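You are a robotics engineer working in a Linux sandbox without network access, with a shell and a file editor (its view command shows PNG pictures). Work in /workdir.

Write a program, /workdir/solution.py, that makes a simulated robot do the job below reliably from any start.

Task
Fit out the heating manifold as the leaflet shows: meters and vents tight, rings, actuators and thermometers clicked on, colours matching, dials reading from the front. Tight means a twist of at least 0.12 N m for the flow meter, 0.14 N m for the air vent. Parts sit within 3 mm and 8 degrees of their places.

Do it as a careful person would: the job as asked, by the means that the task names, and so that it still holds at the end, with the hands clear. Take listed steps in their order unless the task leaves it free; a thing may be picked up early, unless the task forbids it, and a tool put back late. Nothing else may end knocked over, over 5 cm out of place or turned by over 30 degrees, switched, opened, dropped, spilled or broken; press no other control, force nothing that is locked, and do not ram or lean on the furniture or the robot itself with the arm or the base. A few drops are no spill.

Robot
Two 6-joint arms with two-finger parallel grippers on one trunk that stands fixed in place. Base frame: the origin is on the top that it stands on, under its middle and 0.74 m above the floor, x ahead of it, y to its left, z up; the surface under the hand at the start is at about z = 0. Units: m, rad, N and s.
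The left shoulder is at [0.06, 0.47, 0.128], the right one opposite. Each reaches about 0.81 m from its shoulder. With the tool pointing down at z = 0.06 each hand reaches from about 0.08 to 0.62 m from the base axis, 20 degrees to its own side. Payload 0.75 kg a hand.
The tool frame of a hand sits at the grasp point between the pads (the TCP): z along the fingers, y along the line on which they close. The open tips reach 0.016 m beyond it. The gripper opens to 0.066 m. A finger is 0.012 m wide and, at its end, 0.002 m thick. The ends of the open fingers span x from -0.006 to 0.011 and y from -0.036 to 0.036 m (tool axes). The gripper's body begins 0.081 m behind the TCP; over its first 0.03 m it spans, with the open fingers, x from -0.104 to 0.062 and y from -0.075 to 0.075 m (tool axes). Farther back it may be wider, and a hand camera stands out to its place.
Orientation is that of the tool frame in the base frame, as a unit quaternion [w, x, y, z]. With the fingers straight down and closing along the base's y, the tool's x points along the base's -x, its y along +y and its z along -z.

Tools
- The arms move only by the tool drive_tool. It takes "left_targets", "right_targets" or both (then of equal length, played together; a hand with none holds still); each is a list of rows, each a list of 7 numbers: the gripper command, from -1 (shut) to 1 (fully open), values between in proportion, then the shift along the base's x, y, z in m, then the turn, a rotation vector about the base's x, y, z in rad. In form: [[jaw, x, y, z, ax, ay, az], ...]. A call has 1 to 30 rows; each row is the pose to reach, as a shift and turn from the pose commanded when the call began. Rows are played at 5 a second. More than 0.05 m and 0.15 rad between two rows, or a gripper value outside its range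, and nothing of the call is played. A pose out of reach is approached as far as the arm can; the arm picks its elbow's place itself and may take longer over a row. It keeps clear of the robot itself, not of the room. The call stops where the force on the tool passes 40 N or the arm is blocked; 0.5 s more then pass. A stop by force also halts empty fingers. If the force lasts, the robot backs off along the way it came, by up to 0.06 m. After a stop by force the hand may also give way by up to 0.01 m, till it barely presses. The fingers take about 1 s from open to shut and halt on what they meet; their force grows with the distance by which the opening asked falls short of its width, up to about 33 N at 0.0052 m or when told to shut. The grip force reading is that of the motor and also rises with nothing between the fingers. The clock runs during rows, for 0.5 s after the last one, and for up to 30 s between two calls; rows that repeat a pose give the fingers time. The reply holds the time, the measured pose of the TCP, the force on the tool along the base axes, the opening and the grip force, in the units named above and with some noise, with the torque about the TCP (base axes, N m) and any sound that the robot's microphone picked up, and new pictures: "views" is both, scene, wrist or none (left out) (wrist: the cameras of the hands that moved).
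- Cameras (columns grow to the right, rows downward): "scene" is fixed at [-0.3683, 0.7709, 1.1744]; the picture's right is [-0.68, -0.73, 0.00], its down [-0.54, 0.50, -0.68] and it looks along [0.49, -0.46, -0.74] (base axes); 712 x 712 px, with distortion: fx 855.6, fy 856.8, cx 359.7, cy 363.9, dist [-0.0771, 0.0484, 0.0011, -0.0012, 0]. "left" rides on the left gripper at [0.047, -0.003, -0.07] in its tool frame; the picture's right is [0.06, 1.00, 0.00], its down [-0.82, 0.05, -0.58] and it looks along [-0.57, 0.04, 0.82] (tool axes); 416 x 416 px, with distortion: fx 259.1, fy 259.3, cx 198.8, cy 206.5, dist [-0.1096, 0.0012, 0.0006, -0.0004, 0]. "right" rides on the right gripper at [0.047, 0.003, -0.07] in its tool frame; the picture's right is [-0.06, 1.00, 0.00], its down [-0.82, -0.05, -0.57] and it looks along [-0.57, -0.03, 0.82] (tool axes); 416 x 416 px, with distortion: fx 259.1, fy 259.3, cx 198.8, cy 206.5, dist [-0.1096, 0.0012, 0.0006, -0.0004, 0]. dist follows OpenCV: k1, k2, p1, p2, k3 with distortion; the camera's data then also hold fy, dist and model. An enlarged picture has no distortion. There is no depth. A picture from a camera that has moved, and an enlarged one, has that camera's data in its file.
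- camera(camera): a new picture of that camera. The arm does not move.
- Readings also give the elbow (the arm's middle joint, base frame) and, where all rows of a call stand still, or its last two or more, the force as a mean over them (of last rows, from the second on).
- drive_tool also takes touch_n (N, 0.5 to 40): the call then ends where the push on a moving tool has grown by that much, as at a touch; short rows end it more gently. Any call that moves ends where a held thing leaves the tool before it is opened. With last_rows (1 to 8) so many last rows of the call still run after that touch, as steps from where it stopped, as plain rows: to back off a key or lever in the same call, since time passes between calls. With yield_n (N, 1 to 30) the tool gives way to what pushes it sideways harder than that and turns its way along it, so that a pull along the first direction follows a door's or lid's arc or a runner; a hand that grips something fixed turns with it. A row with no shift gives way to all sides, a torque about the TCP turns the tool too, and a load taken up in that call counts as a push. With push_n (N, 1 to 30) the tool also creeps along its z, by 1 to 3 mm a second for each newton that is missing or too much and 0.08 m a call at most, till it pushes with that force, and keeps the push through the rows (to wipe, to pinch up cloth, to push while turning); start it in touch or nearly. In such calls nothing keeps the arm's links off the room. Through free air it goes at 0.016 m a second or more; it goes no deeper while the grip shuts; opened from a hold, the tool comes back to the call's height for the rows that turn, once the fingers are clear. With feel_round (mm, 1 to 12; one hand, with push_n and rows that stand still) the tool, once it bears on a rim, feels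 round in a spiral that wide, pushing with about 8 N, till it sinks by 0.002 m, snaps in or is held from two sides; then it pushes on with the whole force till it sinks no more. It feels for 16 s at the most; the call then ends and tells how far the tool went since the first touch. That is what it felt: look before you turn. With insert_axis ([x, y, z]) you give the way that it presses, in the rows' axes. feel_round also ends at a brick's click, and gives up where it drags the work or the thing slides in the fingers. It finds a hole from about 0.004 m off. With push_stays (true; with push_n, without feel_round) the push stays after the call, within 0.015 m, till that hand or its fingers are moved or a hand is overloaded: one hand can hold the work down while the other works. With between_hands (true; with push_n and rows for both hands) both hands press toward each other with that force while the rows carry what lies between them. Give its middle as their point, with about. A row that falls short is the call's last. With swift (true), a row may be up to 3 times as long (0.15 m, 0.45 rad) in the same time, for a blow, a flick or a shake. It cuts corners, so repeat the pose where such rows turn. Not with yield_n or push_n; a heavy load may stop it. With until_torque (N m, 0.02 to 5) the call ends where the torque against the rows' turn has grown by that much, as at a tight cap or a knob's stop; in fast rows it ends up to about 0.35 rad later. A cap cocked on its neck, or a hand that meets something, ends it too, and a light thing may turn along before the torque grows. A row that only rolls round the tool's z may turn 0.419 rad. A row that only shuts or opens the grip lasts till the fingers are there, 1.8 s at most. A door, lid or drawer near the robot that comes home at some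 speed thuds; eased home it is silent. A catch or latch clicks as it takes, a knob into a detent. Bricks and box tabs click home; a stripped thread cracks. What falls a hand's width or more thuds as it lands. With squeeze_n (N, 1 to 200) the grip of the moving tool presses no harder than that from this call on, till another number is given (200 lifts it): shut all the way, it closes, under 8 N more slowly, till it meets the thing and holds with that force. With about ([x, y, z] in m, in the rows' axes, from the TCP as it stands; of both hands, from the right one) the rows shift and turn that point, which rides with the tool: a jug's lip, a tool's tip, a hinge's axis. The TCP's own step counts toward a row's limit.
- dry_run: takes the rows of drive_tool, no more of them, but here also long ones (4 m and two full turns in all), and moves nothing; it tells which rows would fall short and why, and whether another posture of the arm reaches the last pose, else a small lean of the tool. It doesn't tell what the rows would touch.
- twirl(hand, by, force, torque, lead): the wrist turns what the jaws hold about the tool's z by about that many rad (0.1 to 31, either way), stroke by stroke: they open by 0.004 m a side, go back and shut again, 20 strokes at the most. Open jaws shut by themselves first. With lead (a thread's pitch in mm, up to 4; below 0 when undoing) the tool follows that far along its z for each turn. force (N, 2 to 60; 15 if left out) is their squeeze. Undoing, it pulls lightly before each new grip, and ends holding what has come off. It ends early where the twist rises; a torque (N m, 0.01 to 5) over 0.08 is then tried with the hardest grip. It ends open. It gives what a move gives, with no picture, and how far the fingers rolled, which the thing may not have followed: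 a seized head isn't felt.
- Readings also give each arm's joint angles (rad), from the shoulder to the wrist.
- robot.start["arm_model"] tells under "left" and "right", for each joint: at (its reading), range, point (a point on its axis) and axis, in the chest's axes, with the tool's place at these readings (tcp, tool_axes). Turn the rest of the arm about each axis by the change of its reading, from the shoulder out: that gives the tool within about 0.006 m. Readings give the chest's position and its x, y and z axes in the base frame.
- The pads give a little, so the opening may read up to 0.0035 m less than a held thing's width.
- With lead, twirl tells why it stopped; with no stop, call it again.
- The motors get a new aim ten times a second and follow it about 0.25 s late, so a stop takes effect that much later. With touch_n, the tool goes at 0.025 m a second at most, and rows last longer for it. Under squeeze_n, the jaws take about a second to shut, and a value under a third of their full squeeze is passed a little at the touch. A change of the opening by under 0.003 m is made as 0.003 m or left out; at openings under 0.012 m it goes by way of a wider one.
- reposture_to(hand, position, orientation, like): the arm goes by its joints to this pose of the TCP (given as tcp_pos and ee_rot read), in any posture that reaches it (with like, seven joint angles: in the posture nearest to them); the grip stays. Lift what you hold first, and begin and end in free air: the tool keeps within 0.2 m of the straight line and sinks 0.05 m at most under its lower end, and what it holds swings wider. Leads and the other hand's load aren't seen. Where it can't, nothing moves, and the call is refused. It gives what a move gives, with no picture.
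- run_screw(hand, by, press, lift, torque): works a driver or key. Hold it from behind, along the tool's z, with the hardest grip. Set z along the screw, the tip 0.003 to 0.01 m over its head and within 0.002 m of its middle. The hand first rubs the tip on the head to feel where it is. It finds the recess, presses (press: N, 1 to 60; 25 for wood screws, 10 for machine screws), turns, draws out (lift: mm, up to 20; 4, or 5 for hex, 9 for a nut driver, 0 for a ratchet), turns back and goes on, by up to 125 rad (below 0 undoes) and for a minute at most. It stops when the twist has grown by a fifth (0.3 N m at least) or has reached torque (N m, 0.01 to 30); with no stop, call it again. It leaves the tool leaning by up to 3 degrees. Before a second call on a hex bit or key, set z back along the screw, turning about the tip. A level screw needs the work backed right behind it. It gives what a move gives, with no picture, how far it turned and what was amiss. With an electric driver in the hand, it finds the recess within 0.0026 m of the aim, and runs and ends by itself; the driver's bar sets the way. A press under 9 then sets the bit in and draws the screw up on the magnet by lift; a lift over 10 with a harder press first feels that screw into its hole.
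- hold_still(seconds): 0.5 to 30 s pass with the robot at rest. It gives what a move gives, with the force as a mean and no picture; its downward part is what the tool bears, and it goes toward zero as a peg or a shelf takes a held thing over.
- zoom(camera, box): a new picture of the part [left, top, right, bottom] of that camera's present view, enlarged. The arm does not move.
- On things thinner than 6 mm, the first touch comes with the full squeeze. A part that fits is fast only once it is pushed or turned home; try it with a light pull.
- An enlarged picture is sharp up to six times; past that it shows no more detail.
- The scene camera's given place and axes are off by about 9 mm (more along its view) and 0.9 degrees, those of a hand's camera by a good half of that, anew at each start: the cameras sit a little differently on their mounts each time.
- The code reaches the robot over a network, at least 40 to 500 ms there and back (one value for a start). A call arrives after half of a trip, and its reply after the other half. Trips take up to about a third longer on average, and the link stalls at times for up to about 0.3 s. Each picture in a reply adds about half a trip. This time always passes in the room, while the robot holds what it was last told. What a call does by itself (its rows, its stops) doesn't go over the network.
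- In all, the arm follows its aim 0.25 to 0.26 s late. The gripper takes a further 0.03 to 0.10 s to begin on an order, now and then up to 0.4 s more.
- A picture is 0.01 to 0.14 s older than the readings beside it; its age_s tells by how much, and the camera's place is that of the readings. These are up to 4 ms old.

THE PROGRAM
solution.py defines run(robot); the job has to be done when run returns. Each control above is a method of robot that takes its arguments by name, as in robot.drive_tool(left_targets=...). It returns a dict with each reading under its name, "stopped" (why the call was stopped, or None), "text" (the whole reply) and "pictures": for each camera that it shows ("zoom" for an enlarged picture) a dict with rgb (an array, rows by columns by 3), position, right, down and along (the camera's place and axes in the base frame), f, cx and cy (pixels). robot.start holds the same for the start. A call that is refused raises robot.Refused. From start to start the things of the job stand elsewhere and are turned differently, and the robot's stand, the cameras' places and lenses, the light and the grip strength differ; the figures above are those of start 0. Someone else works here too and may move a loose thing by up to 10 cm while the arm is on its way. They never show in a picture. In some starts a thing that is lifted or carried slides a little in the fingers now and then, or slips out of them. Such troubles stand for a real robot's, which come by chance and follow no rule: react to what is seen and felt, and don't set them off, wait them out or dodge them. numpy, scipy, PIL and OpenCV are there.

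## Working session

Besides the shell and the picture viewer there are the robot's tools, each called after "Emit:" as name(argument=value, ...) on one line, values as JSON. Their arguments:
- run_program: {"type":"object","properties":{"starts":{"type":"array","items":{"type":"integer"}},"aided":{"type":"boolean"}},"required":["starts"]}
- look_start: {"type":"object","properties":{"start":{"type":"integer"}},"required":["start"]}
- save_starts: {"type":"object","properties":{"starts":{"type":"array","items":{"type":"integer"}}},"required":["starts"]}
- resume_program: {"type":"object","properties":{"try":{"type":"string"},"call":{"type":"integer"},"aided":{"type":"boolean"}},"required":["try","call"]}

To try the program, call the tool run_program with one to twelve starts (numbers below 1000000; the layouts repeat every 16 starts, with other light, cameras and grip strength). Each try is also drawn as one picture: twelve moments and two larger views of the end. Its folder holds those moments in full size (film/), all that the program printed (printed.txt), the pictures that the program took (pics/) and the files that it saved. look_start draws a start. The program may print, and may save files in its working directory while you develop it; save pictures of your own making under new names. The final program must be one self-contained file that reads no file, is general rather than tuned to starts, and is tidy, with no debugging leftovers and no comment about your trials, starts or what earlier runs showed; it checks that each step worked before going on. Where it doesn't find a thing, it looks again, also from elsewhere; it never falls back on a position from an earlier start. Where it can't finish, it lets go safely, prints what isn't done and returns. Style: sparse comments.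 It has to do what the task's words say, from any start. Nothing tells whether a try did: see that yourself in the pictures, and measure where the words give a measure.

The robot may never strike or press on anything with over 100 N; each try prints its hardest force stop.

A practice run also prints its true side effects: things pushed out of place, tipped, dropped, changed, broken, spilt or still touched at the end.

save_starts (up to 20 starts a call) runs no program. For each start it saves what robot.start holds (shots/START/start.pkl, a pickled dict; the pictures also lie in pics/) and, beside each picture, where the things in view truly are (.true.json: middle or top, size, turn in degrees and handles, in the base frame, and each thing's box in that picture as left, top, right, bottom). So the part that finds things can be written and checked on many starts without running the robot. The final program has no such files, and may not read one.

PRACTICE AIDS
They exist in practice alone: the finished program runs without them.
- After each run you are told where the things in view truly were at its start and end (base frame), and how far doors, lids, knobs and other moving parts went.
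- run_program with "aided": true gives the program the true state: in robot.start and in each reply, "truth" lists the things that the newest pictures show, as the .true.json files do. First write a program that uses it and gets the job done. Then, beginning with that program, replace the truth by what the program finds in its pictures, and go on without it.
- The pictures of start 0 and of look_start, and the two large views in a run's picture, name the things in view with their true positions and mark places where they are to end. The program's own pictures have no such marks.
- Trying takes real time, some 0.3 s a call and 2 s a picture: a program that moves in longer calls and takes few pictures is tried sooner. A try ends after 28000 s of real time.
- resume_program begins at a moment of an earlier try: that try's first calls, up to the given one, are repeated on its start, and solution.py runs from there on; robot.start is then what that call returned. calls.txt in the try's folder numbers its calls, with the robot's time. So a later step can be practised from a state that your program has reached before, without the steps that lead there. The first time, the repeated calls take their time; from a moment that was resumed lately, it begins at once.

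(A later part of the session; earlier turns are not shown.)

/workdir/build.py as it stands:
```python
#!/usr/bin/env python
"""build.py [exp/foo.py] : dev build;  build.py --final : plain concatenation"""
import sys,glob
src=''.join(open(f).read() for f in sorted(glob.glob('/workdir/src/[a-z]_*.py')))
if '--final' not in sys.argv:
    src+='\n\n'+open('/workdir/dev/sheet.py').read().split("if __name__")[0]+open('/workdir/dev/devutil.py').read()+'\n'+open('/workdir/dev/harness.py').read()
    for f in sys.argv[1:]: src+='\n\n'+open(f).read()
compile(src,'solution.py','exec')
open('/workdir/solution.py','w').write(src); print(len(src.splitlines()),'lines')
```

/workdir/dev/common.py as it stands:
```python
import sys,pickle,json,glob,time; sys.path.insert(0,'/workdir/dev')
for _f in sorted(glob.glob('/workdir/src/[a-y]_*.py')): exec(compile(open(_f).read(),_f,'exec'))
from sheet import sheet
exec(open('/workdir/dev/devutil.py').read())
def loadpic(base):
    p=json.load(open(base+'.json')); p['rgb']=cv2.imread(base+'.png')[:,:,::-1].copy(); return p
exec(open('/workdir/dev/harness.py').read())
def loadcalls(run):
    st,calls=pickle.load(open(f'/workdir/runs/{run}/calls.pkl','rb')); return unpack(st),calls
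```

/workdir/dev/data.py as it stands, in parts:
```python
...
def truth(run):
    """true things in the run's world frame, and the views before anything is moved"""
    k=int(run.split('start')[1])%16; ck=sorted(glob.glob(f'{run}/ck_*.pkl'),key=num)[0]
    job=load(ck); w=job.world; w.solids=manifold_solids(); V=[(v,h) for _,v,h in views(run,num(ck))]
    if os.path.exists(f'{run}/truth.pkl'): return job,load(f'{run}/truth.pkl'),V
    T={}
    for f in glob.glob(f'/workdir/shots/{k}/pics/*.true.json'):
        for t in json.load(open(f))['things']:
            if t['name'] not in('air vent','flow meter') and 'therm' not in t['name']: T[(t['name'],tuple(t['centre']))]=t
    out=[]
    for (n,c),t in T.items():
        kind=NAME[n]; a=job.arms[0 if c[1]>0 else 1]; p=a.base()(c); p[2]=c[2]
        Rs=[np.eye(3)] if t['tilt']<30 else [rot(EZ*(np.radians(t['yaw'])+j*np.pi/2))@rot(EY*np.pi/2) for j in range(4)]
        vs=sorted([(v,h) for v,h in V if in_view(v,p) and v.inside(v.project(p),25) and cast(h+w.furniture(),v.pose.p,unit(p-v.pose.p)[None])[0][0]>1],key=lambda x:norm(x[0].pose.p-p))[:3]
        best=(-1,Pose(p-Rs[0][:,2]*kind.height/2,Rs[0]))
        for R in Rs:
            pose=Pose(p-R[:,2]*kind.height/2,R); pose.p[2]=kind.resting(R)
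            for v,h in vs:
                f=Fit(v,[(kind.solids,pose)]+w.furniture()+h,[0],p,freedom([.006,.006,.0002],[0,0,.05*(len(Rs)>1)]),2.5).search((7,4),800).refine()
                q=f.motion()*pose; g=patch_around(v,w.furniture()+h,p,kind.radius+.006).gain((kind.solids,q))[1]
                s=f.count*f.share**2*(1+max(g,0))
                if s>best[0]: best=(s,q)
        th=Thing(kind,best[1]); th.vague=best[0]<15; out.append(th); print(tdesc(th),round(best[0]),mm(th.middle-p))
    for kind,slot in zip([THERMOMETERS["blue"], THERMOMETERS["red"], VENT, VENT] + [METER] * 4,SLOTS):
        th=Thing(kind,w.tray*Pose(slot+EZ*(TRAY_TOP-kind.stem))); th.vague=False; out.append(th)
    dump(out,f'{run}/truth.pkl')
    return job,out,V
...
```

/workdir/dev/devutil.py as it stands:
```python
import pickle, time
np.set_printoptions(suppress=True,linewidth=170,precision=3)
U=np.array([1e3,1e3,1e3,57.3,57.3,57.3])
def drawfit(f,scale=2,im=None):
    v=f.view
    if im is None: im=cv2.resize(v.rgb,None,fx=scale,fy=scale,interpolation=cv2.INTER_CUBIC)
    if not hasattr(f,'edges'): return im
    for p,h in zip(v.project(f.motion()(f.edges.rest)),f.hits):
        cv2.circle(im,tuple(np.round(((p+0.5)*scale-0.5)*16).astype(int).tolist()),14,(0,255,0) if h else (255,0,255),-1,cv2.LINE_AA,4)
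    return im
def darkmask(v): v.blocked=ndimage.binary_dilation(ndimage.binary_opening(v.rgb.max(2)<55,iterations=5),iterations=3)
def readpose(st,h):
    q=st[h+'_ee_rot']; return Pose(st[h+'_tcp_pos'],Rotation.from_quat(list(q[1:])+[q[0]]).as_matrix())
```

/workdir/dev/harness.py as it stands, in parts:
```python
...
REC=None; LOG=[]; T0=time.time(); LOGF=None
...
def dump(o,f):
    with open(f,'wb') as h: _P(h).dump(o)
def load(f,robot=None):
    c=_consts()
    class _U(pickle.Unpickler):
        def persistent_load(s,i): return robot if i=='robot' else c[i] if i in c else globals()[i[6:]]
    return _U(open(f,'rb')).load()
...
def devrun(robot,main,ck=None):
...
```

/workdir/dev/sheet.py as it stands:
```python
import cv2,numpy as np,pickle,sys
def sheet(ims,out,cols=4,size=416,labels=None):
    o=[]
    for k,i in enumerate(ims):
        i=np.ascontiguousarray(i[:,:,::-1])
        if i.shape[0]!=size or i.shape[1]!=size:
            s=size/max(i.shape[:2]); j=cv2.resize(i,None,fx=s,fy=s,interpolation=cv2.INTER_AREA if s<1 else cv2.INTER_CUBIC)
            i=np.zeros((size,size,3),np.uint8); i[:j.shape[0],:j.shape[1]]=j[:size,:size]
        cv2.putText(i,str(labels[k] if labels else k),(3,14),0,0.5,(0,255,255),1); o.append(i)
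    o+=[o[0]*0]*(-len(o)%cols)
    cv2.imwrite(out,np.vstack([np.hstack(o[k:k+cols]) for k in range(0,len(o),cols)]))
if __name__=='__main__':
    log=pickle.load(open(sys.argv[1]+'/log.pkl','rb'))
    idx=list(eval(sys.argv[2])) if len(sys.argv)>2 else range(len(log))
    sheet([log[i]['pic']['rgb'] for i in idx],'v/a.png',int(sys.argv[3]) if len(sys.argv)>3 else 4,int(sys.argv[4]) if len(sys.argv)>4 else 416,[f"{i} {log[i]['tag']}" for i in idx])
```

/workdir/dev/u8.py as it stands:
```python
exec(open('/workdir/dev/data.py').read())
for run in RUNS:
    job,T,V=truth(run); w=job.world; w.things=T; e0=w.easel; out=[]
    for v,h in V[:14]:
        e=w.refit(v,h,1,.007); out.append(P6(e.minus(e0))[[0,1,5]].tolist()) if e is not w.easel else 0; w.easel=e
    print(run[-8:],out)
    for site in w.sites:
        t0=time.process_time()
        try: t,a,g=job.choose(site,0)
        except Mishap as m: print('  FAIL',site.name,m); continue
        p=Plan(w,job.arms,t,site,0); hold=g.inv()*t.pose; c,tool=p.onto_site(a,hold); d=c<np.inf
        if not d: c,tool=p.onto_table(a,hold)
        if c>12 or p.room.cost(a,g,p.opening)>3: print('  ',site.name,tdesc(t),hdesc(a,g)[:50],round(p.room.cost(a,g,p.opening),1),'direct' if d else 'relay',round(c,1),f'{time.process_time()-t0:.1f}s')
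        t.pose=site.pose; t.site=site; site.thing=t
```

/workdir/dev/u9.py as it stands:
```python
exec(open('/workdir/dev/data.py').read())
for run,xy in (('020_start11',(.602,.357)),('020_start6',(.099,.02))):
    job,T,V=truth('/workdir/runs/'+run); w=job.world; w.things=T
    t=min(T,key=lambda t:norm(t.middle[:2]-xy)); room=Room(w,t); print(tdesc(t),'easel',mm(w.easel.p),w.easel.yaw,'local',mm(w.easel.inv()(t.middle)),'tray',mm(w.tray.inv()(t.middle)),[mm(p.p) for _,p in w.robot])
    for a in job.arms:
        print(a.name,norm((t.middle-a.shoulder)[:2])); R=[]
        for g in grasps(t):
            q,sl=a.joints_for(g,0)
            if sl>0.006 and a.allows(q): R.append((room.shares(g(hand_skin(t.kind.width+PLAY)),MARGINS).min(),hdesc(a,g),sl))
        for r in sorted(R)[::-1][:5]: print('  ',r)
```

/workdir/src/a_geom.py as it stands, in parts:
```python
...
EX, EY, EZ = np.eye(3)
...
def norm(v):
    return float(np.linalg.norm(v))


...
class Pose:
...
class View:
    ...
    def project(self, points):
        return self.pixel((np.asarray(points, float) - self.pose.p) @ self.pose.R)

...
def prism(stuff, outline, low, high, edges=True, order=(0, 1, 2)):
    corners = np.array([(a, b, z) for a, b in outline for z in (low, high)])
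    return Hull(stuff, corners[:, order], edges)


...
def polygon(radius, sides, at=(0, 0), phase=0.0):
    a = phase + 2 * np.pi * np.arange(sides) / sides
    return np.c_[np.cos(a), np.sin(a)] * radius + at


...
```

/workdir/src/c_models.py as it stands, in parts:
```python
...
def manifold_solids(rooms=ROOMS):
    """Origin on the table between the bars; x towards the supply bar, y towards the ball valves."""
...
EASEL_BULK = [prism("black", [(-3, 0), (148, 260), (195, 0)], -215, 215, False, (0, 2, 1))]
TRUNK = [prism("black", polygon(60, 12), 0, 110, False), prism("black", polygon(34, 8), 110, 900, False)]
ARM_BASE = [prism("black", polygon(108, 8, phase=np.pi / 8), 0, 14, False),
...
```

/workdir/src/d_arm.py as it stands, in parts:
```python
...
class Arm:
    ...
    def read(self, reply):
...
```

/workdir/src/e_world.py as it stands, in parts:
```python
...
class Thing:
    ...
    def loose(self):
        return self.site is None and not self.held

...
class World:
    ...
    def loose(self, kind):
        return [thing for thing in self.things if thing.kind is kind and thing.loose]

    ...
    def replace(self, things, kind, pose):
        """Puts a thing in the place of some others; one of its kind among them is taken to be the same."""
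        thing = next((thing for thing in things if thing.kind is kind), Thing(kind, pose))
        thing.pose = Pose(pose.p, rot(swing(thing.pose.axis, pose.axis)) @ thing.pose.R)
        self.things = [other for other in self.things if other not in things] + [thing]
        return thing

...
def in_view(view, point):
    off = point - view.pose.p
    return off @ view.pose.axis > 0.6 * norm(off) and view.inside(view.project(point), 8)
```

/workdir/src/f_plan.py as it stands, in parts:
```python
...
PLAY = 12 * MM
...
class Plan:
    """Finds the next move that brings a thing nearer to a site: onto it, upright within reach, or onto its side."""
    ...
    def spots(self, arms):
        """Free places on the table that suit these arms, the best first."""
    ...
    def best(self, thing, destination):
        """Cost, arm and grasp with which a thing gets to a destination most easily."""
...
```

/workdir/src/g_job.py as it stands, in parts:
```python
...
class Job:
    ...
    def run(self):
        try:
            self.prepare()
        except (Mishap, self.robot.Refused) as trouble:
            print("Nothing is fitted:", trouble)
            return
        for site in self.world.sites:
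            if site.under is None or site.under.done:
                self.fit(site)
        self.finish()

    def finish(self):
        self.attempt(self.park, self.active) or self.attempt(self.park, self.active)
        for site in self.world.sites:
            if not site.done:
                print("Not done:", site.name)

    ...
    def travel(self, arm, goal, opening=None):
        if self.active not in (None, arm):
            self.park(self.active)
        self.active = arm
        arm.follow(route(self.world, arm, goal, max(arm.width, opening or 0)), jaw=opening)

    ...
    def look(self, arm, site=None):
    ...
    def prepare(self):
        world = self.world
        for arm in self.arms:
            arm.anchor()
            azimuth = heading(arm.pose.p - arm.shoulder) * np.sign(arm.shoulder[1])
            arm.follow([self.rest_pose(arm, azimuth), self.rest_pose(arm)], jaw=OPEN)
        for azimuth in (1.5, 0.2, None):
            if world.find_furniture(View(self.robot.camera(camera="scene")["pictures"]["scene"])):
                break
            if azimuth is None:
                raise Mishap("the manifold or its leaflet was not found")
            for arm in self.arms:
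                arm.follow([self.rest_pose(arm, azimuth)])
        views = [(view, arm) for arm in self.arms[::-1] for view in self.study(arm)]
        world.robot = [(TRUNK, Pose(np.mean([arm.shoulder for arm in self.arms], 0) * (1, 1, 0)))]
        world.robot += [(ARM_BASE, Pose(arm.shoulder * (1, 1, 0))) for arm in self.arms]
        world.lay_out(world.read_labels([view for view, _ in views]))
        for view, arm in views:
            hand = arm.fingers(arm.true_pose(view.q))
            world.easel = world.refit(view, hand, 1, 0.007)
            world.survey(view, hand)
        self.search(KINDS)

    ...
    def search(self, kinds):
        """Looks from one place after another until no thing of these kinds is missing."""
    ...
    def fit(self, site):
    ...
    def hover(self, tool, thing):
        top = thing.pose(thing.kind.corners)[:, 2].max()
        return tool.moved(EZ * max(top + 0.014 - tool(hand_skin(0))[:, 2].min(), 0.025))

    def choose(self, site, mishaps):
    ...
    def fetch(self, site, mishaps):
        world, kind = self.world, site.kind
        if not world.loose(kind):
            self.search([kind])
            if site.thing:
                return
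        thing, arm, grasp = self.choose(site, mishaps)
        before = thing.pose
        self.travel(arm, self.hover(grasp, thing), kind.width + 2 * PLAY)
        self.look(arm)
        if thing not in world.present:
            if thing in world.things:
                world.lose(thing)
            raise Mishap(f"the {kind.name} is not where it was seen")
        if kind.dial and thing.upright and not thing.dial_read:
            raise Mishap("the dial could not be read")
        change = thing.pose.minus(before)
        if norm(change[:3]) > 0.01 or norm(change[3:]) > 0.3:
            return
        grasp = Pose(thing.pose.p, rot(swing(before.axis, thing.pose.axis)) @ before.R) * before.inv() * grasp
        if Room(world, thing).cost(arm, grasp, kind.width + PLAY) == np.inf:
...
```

View /workdir/v/a.png

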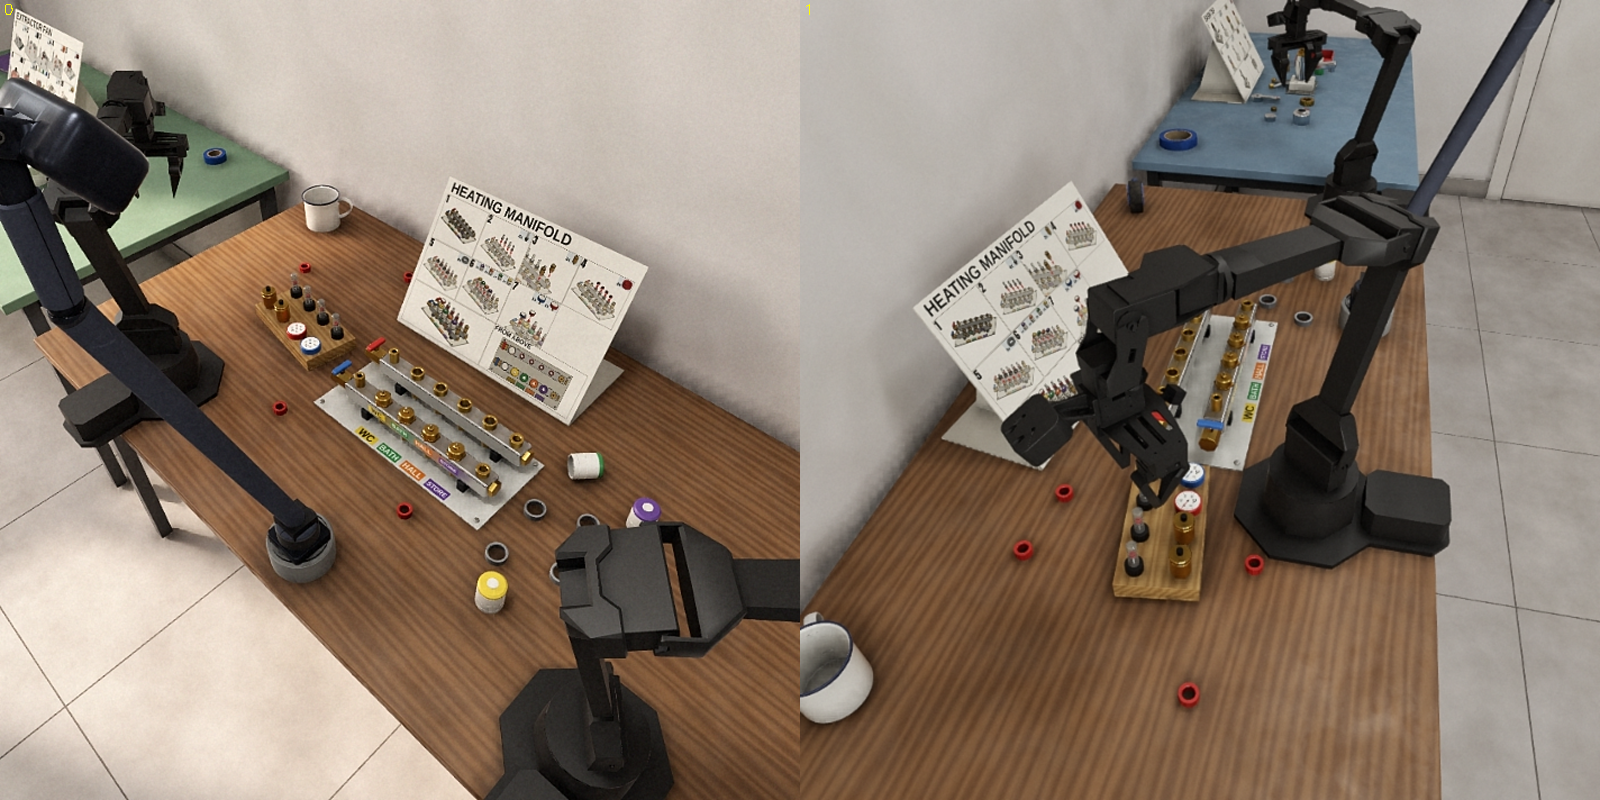

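```bash
cd /workdir; export OMP_NUM_THREADS=1 OPENBLAS_NUM_THREADS=1; python - <<'E'
exec(open('/workdir/dev/data.py').read())
names={}
for k in range(16):
    for f in glob.glob(f'/workdir/shots/{k}/pics/*.true.json'):
        for t in json.load(open(f))['things']: names.setdefault(t['name'],set()).add((k,tuple(t['centre'])))
print({n:len(v) for n,v in names.items()})
job,T,V=truth('/workdir/runs/020_start6'); w=job.world
ims=[]
for v,h in V:
    c=np.mean([a.shoulder for a in job.arms],0)*(1,1,0)-EX*.06
    if v.call in (14,11,20,53,57,71):
        im=cv2.resize(v.rgb,None,fx=1.5,fy=1.5)
        for solids,pose in [(TRUNK,Pose(c))]+w.robot[1:]:
            for s in solids:
                for p in pose(s.corners):
                    if in_view(v,p): cv2.circle(im,tuple((v.project(p)*1.5).astype(int).tolist()),3,(0,255,0),-1)
        ims.append(im)
sheet(ims,'/workdir/v/a.png',3,520)
ims=[cv2.imread(f'/workdir/shots/{k}/pics/000_scene.png')[:,:,::-1] for k in range(16)]
sheet(ims,'/workdir/v/b.png',4,480)
E
```

```text
{'lock collar': 63, 'flow meter': 64, 'valve adapter ring': 64, 'yellow actuator': 16, 'green actuator': 16, 'orange actuator': 15, 'purple actuator': 16, 'air vent': 2}
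```

View /workdir/v/a.png

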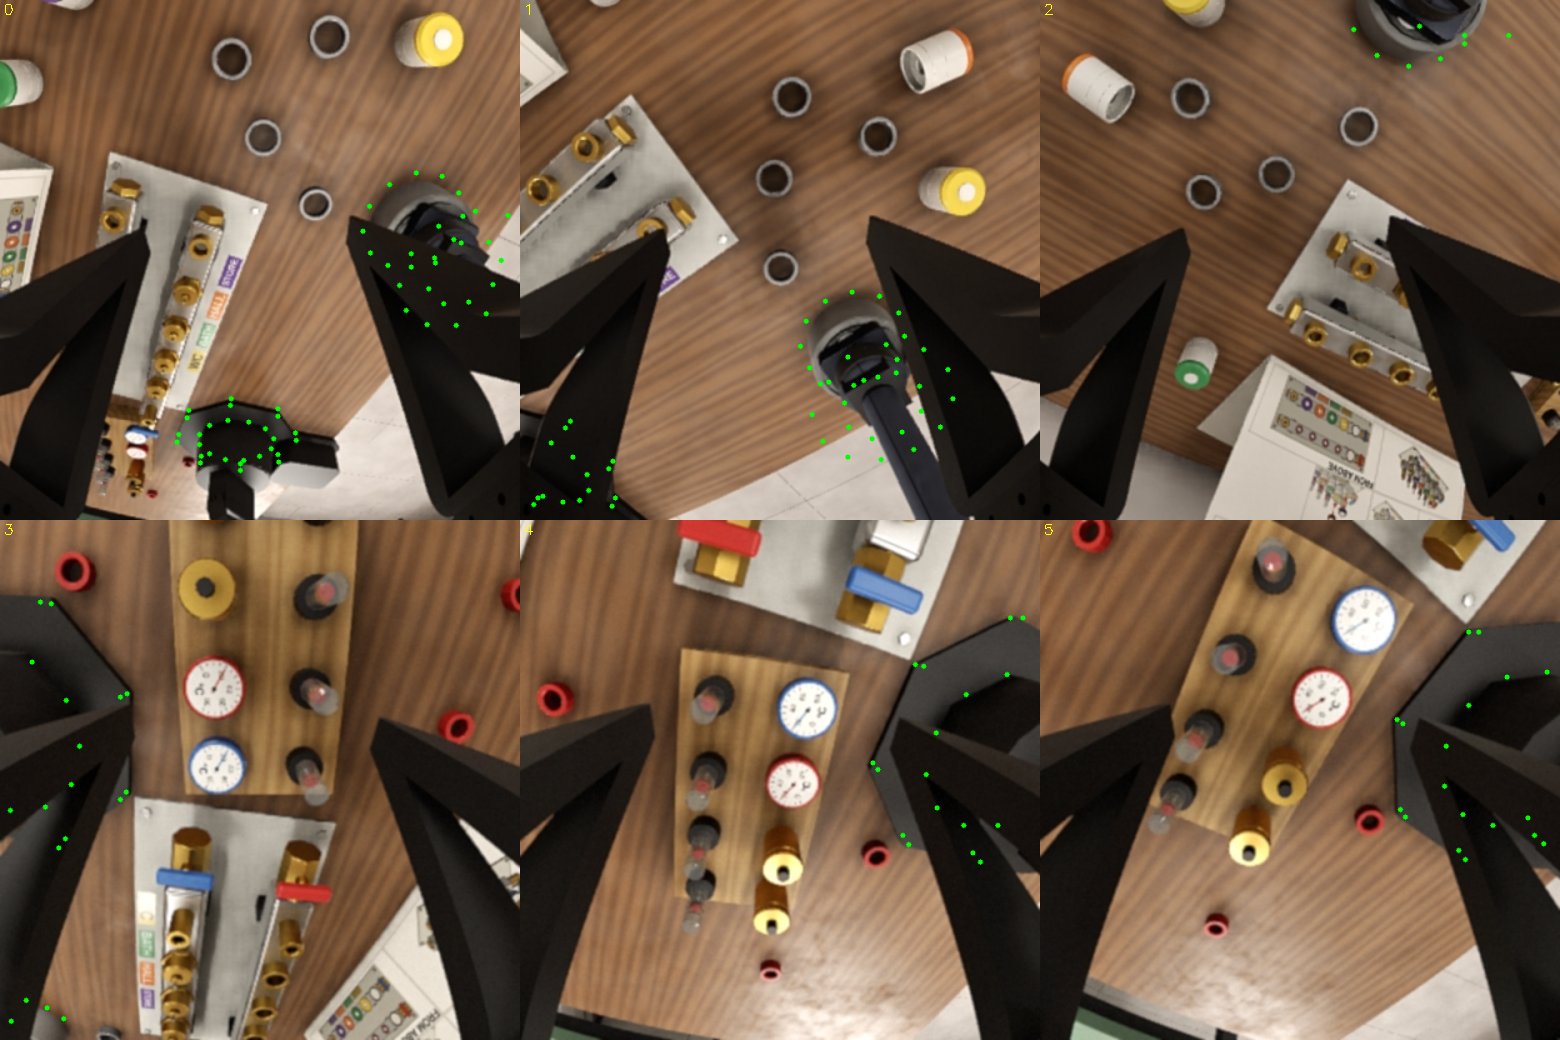

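View /workdir/v/b.png

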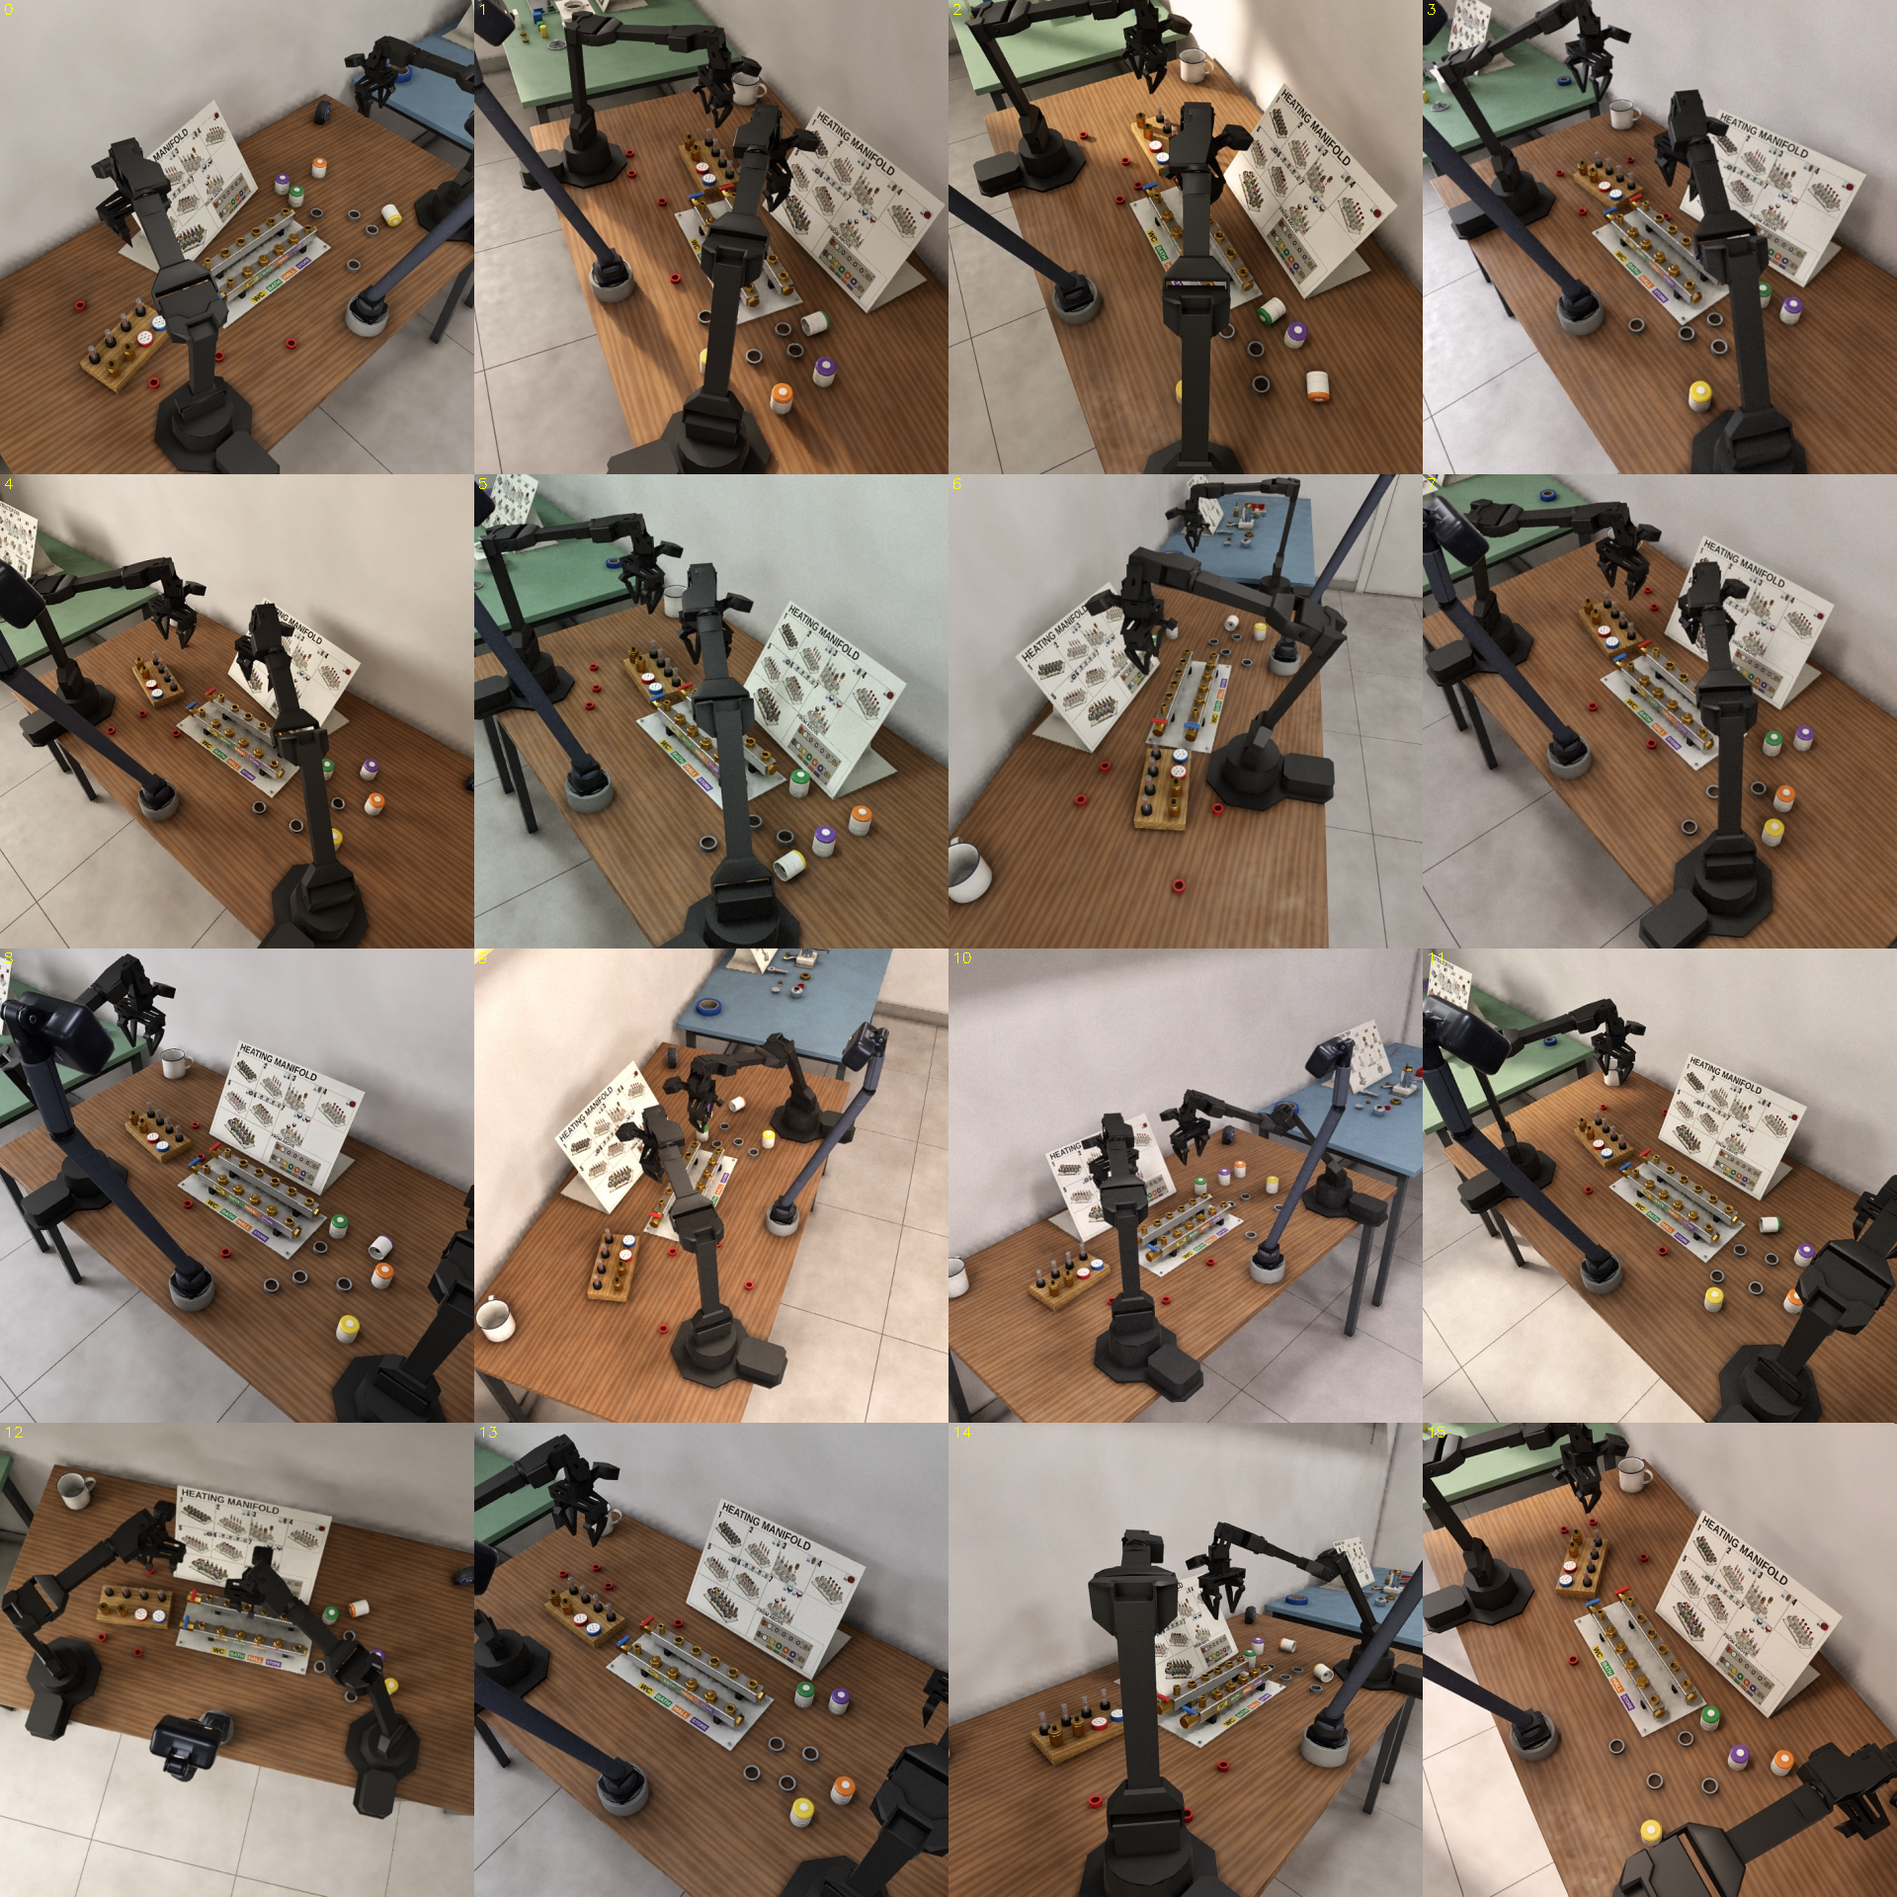

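```bash
cd /workdir; export OMP_NUM_THREADS=1 OPENBLAS_NUM_THREADS=1; python - <<'E'
s=open('src/g_job.py').read()
s=s.replace("world.robot = [(TRUNK, Pose(np.mean([arm.shoulder for arm in self.arms], 0) * (1, 1, 0)))]","world.robot = [(TRUNK, Pose(np.mean([arm.shoulder - arm.chain.shoulder for arm in self.arms], 0) * (1, 1, 0)))]")
open('src/g_job.py','w').write(s)
s=open('src/c_models.py').read()
s=s.replace('TRUNK = [prism("black", polygon(60, 12), 0, 110, False), prism("black", polygon(34, 8), 110, 900, False)]','TRUNK = [prism("black", polygon(56, 12), 0, 90, False), prism("black", polygon(30, 8), 90, 900, False)]')
open('src/c_models.py','w').write(s)
s=open('dev/data.py').read()
s=s.replace("w.solids=manifold_solids();","w.solids=manifold_solids(); w.robot[0]=(TRUNK,Pose(np.mean([a.error[12:15] for a in job.arms],0)*(1,1,0)));")
open('dev/data.py','w').write(s)
E
python dev/u8.py | grep FAIL; cat >> dev/u9.py <<'E'
    site=[s for s in w.sites if s.kind is t.kind][-1]; p=Plan(w,job.arms,t,site,0)
    print(p.best(t,p.onto_site),p.best(t,p.onto_table),p.spots(set(job.arms)),p.spots({job.arms[0]}))
E
python dev/u9.py | cut -c1-400
```

```text
lock collar@[602.6 356.9  -0.7] tilt 0 easel [490.   73.7  -0. ] 0.022296522052502595 local [118.9 280.7   5.3] tray [275.5   9.1   5.3] [array([-5.6, -0.5,  0. ]), array([ 53.1, 470.2,   0. ]), array([  53.4, -470.8,    0. ])]
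left 0.5615267878633806
   (np.float64(0.2828485995411939), 'L [603.8 361.4  18.8] yaw 75 tilt 11 q [0.12 0.89 0.87 0.25 1.43 1.4 ]', 0.03346573841627609)
   (np.float64(0.2828485995411939), 'L [602.6 361.5  18.8] yaw 90 tilt 11 q [0.12 0.83 0.97 0.25 1.33 1.65]', 0.04490737789330579)
   (np.float64(0.2828485995411939), 'L [601.4 361.4  18.8] yaw 105 tilt 11 q [0.12 0.78 1.06 0.24 1.23 1.9 ]', 0.05596330181307785)
   (np.float64(0.2615668515655832), 'L [602.6 359.1  20.9] yaw 270 tilt 26 q [ 0.04  0.83  1.02  0.51  1.31 -1.66]', 0.050527320943980825)
   (np.float64(0.24595573753346256), 'L [602.6 359.4  18.8] yaw 90 tilt 0 q [0.19 0.86 0.91 0.05 1.39 1.77]', 0.037636462511585145)
right 0.9923546609879065
(np.float64(1.8932582916087815), <__main__.Arm object at 0x7f6242b9fa10>, <__main__.Pose object at 0x7f6241f14890>) (np.float64(12.85564595380954), <__main__.Arm object at 0x7f6242b9fa10>, <__main__.Pose object at 0x7f6241f14d70>) [array([0.12, 0.02, 0.  ]), array([0.12, 0.06, 0.  ]), array([ 0.1 , -0.02,  0.  ]), array([0.1, 0.1, 0. ])] [array([0.48, 0.38, 0.  ]), array([0.48, 0.42, 0.  ]), array
adapter ring@[99.2 19.8 -1. ] tilt 0 easel [413.4 283.1   0. ] -0.17126576229022228 local [-264.7 -313.     5. ] tray [-211.7 -517.1    5. ] [array([-23.1,   3. ,  -0. ]), array([ 40.1, 472.2,   0. ]), array([  33.2, -465.8,    0. ])]
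left 0.4561004721477705
   (np.float64(0.3227769299802653), 'L [99.9 17.4 18.5] yaw 285 tilt 0 q [1.43 0.5  1.58 0.02 1.08 0.14]', 0.13823227355077394)
   (np.float64(0.3227769299802653), 'L [99.2 17.3 18.5] yaw 270 tilt 0 q [ 1.43  0.5   1.58  0.02  1.07 -0.12]', 0.13825129835843109)
   (np.float64(0.3227769299802653), 'L [98.6 22.2 18.5] yaw 105 tilt 0 q [ 1.43  0.48  1.6   0.02  1.06 -3.  ]', 0.1433253221586599)
   (np.float64(0.3227769299802653), 'L [101.7  20.4  18.5] yaw 15 tilt 0 q [1.43 0.49 1.59 0.02 1.07 1.71]', 0.14103324503388703)
   (np.float64(0.3227769299802653), 'L [101.7  19.8  18.5] yaw 0 tilt 0 q [1.43 0.49 1.59 0.02 1.07 1.44]', 0.14036536494384694)
right 0.49003859256446225
   (np.float64(0.3227769299802653), 'R [99.9 17.4 18.5] yaw 285 tilt 0 q [1.43 0.58 1.42 0.02 1.18 2.74]', 0.11013198887298331)
   (np.float64(0.3227769299802653), 'R [99.2 22.3 18.5] yaw 90 tilt 0 q [ 1.43  0.6   1.39  0.02  1.19 -0.14]', 0.10519776825139104)
   (np.float64(0.3227769299802653), 'R [99.2 17.3 18.5] yaw 270 tilt 0 q [1.43 0.58 1.42 0.02 1.18 3.  ]', 0.11029309850857205)
   (np.float64(0.3227769299802653), 'R [98.6 22.2 18.5] yaw 105 tilt 0 q [ 1.43  0.6   1.39  0.02  1.19 -0.4 ]', 0.10535728976287217)
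   (np.float64(0.3227769299802653), 'R [101.7  20.4  18.5] yaw 15 tilt 0 q [1.42 0.59 1.4  0.02 1.19 1.16]', 0.10680610639810528)
(np.float64(2.244394723583541), <__main__.Arm object at 0x7f6241ece350>, <__main__.Pose object at 0x7f6241f0e450>) (np.float64(12.918997881946375), <__main__.Arm object at 0x7f6241ece350>, <__main__.Pose object at 0x7f6241f34f50>) [array([ 0.1 , -0.02,  0.  ]), array([ 0.1 , -0.06,  0.  ]), array([0.1 , 0.02, 0.  ]), array([0.1 , 0.06, 0.  ])] [array([0.48, 0.58, 0.  ]), array([0.1 , 0.04, 0.  ]),
```

```bash
cd /workdir; export OMP_NUM_THREADS=1 OPENBLAS_NUM_THREADS=1; python - <<'E'
s=open('src/g_job.py').read()
s=s.replace('''        if not world.loose(kind):
            self.search([kind])
            if site.thing:
                return
        thing, arm, grasp = self.choose(site, mishaps)
        before = thing.pose
        self.travel(arm, self.hover(grasp, thing), kind.width + 2 * PLAY)
        self.look(arm)
''','''        if not world.loose(kind):
            self.search([kind])
        for thing in world.loose(kind):
            if thing.upright and norm((thing.pose.p - site.pose.p)[:2]) < 0.003 and thing.pose.p[2] < kind.entered + 0.002:
                site.thing, thing.site = thing, site
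                return
        thing, arm, grasp = self.choose(site, mishaps)
        before, thing.range = thing.pose, np.inf
        self.travel(arm, self.hover(grasp, thing), kind.width + 2 * PLAY)
        self.look(arm)
''')
s=s.replace('''                self.fit(site)
        self.finish()''','''                self.fit(site)
            if all(other.done for other in self.world.sites if other.kind is site.kind):
                self.world.things = [thing for thing in self.world.things if thing.kind is not site.kind or thing.site]
        self.finish()''')
open('src/g_job.py','w').write(s)
E
cat > exp/all.py <<'E'
def run(robot): devrun(robot,Job.run)
E
cat > exp/f2.py <<'E'
def main(job):
    job.prepare()
    for site in job.world.sites[:6]: job.fit(site)
    dump(job,f'ck_{REC.n}.pkl')
def run(robot): devrun(robot,main)
E
python build.py exp/f2.py
```

```text
2108 lines
```

Emit:
run_program(starts=[0,11])

```text
start 0: the program ran to its end; ended at 1741 s after 932 calls; force stops 20, the hardest at 66 N; side effects: none; picture: runs/021_start0/film.png
truly, at the start (base frame, m): lock collar middle [0.21, 0.491, 0.006], turned 7.0 degrees; lock collar middle [0.506, 0.5, 0.006], turned 38.0 degrees; lock collar middle [0.073, 0.188, 0.006], turned 140.0 degrees; lock collar middle [0.163, 0.338, 0.006], turned -123.0 degrees; flow meter middle [0.337, 0.561, 0.05], turned -77.0 degrees; valve adapter ring middle [0.129, -0.108, 0.006], turned -89.0 degrees; yellow actuator middle [0.168, -0.322, 0.021], turned -29.0 degrees; flow meter middle [0.349, 0.509, 0.05], turned -77.0 degrees; valve adapter ring middle [0.177, -0.246, 0.006], turned -111.0 degrees; green actuator middle [0.405, -0.174, 0.026], turned -85.0 degrees; flow meter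 middle [0.36, 0.457, 0.05], turned -77.0 degrees; valve adapter ring middle [0.328, -0.179, 0.006], turned -124.0 degrees; orange actuator middle [0.446, -0.318, 0.026], turned -118.0 degrees; flow meter middle [0.372, 0.406, 0.05], turned -77.0 degrees; valve adapter ring middle [0.25, -0.255, 0.006], turned -63.0 degrees; purple actuator middle [0.47, -0.181, 0.026], turned -75.0 degrees
truly, at the end (base frame, m): lock collar middle [0.21, 0.491, 0.006], turned 7.0 degrees; lock collar middle [0.073, 0.188, 0.006], turned 140.0 degrees; flow meter middle [0.355, 0.147, 0.092], turned -167.0 degrees; valve adapter ring middle [0.129, -0.108, 0.006], turned -89.0 degrees; yellow actuator middle [0.168, -0.322, 0.021], turned -29.0 degrees; flow meter middle [0.307, 0.138, 0.015], turned -25.0 degrees; valve adapter ring middle [0.177, -0.246, 0.006], turned -111.0 degrees; green actuator middle [0.405, -0.174, 0.026], turned -85.0 degrees; flow meter middle [0.355, 0.038, 0.092], turned -151.0 degrees; valve adapter ring middle [0.328, -0.179, 0.006], turned -124.0 degrees; flow meter middle [0.355, -0.018, 0.092], turned 14.0 degrees; valve adapter ring middle [0.25, -0.255, 0.006], turned -63.0 degrees; purple actuator middle [0.47, -0.181, 0.026], turned -75.0 degrees; air vent middle [0.27, -0.073, 0.089], turned -32.0 degrees; red thermometer middle [0.301, 0.444, 0.024], turned -77.0 degrees; air vent middle [0.355, -0.073, 0.089], turned 46.0 degrees
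in after: stopped in row 4 (left hand): the arm was blocked (hand on something outside); the commanded pose is now the measured one
Trying again after: stopped in row 11 (left hand): the force on the tool passed its limit at 57 N (the readings are from after the stop); the commanded pose is now the measured one
Trying again after: the flow meter for green is not in its place
Trying again after: the flow meter for green is not in its place
Trying again after: the flow meter for green is not in its place
Trying again after: the flow meter for green is not in its place
Trying again after: the flow meter for green is not in its place
Trying again after: the flow meter for green is not in its place
Trying again after: the flow meter for green is not in its place
Trying again after: the flow meter for green is not in its place
Trying again after: the flow meter is not where it was seen
Trying again after: the flow meter for yellow is not in its place
Trying again after: the flow meter for yellow does not get tight
Trying again after: -7.278212954867355 is not a number from -6.98132 to 6.98132
Trying again after: -7.278366354938851 is not a number from -6.98132 to 6.98132
Trying again after: -7.2762468608030435 is not a number from -6.98132 to 6.98132
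Could not draw back: row 1 steps farther than a row can; nothing moved
Trying again after: -7.28136972092676 is not a number from -6.98132 to 6.98132
Could not draw back: row 1 steps farther than a row can; nothing moved
Trying again after: row 1 steps farther than a row can; nothing moved
Trying again after: row 1 steps farther than a row can; nothing moved
Trying again after: row 1 steps farther than a row can; nothing moved
Trying again after: row 1 steps farther than a row can; nothing moved
Trying again after: -7.279610201677331 is not a number from -6.98132 to 6.98132
Could not draw back: row 1 steps farther than a row can; nothing moved
Trying again after: -7.275226931819567 is not a number from -6.98132 to 6.98132
Could not draw back: row 1 steps farther than a row can; nothing moved
Trying again after: -7.279002438035614 is not a number from -6.98132 to 6.98132
Could not draw back: row 1 steps farther than a row can; nothing moved
Trying again after: -7.2822609780267715 is not a number from -6.98132 to 6.98132
Could not draw back: row 1 steps farther than a row can; nothing moved
Trying again after: -7.289573525085761 is not a number from -6.98132 to 6.98132
calls 932 pics 201 sim 1739s real 1500s cpu 103s

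start 11: the program ran to its end; ended at 1175 s after 798 calls; force stops 0; side effects: wr vent0 is still touched; picture: runs/021_start11/film.png
truly, at the start (base frame, m): lock collar middle [0.162, 0.255, 0.006], turned 46.0 degrees; lock collar middle [0.604, 0.357, 0.006], turned 56.0 degrees; lock collar middle [0.468, 0.549, 0.006], turned -64.0 degrees; lock collar middle [0.16, -0.06, 0.006], turned 22.0 degrees; flow meter middle [0.376, 0.463, 0.05], turned -100.0 degrees; valve adapter ring middle [0.201, -0.214, 0.006], turned -104.0 degrees; yellow actuator middle [0.137, -0.253, 0.026], turned -80.0 degrees; flow meter middle [0.367, 0.411, 0.05], turned -100.0 degrees; valve adapter ring middle [0.241, -0.305, 0.006], turned -98.0 degrees; green actuator middle [0.425, -0.222, 0.021], turned 137.0 degrees; flow meter middle [0.358, 0.359, 0.05], turned -100.0 degrees; valve adapter ring middle [0.305, -0.208, 0.006], turned -75.0 degrees; orange actuator middle [0.269, -0.396, 0.026], turned -95.0 degrees; flow meter middle [0.349, 0.306, 0.05], turned -100.0 degrees; valve adapter ring middle [0.34, -0.286, 0.006], turned -90.0 degrees; purple actuator middle [0.4, -0.344, 0.026], turned -86.0 degrees
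truly, at the end (base frame, m): lock collar middle [0.162, 0.255, 0.006], turned 46.0 degrees; lock collar middle [0.604, 0.357, 0.006], turned 56.0 degrees; lock collar middle [0.468, 0.549, 0.006], turned -64.0 degrees; lock collar middle [0.16, -0.06, 0.006], turned 22.0 degrees; flow meter middle [0.314, 0.029, 0.016], turned 154.0 degrees; valve adapter ring middle [0.201, -0.214, 0.006], turned -104.0 degrees; yellow actuator middle [0.137, -0.253, 0.026], turned -80.0 degrees; flow meter middle [0.355, 0.043, 0.092], turned -160.0 degrees; valve adapter ring middle [0.241, -0.305, 0.006], turned -98.0 degrees; green actuator middle [0.425, -0.222, 0.021], turned 137.0 degrees; flow meter middle [0.355, -0.012, 0.092], turned 80.0 degrees; valve adapter ring middle [0.305, -0.208, 0.006], turned -75.0 degrees; orange actuator middle [0.269, -0.396, 0.026], turned -95.0 degrees; flow meter middle [0.355, -0.067, 0.092], turned 158.0 degrees; valve adapter ring middle [0.34, -0.286, 0.006], turned -90.0 degrees; purple actuator middle [0.4, -0.344, 0.026], turned -86.0 degrees
ellow is not in its place
Trying again after: the flow meter for yellow is not in its place
Trying again after: the flow meter for yellow is not in its place
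Trying again after: the flow meter for yellow is not in its place
Trying again after: the flow meter for yellow is not in its place
Trying again after: the flow meter for yellow is not in its place
Trying again after: the flow meter for yellow is not in its place
Trying again after: the flow meter for yellow is not in its place
Trying again after: -7.2679477252830385 is not a number from -6.98132 to 6.98132
Could not draw back: row 1 steps farther than a row can; nothing moved
Trying again after: -7.261551808663063 is not a number from -6.98132 to 6.98132
Could not draw back: row 1 steps farther than a row can; nothing moved
Trying again after: -7.265827407141401 is not a number from -6.98132 to 6.98132
Could not draw back: row 1 steps farther than a row can; nothing moved
Trying again after: -7.267148112516938 is not a number from -6.98132 to 6.98132
Trying again after: -7.262339687188782 is not a number from -6.98132 to 6.98132
Could not draw back: row 1 steps farther than a row can; nothing moved
Trying again after: row 1 steps farther than a row can; nothing moved
Trying again after: -7.250550398969011 is not a number from -6.98132 to 6.98132
Could not draw back: row 1 steps farther than a row can; nothing moved
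Trying again after: -7.247968616415065 is not a number from -6.98132 to 6.98132
Could not draw back: row 1 steps farther than a row can; nothing moved
Trying again after: -7.244083380752613 is not a number from -6.98132 to 6.98132
Could not draw back: row 1 steps farther than a row can; nothing moved
Trying again after: -7.252040763147669 is not a number from -6.98132 to 6.98132
Could not draw back: row 1 steps farther than a row can; nothing moved
Trying again after: -7.248696986971583 is not a number from -6.98132 to 6.98132
Could not draw back: row 1 steps farther than a row can; nothing moved
Trying again after: -7.248094722793141 is not a number from -6.98132 to 6.98132
Could not draw back: row 1 steps farther than a row can; nothing moved
Trying again after: -7.240969110709727 is not a number from -6.98132 to 6.98132
Could not draw back: row 1 steps farther than a row can; nothing moved
Trying again after: -7.2505812402271745 is not a number from -6.98132 to 6.98132
Could not draw back: row 1 steps farther than a row can; nothing moved
calls 798 pics 165 sim 1174s real 1067s cpu 96s
```

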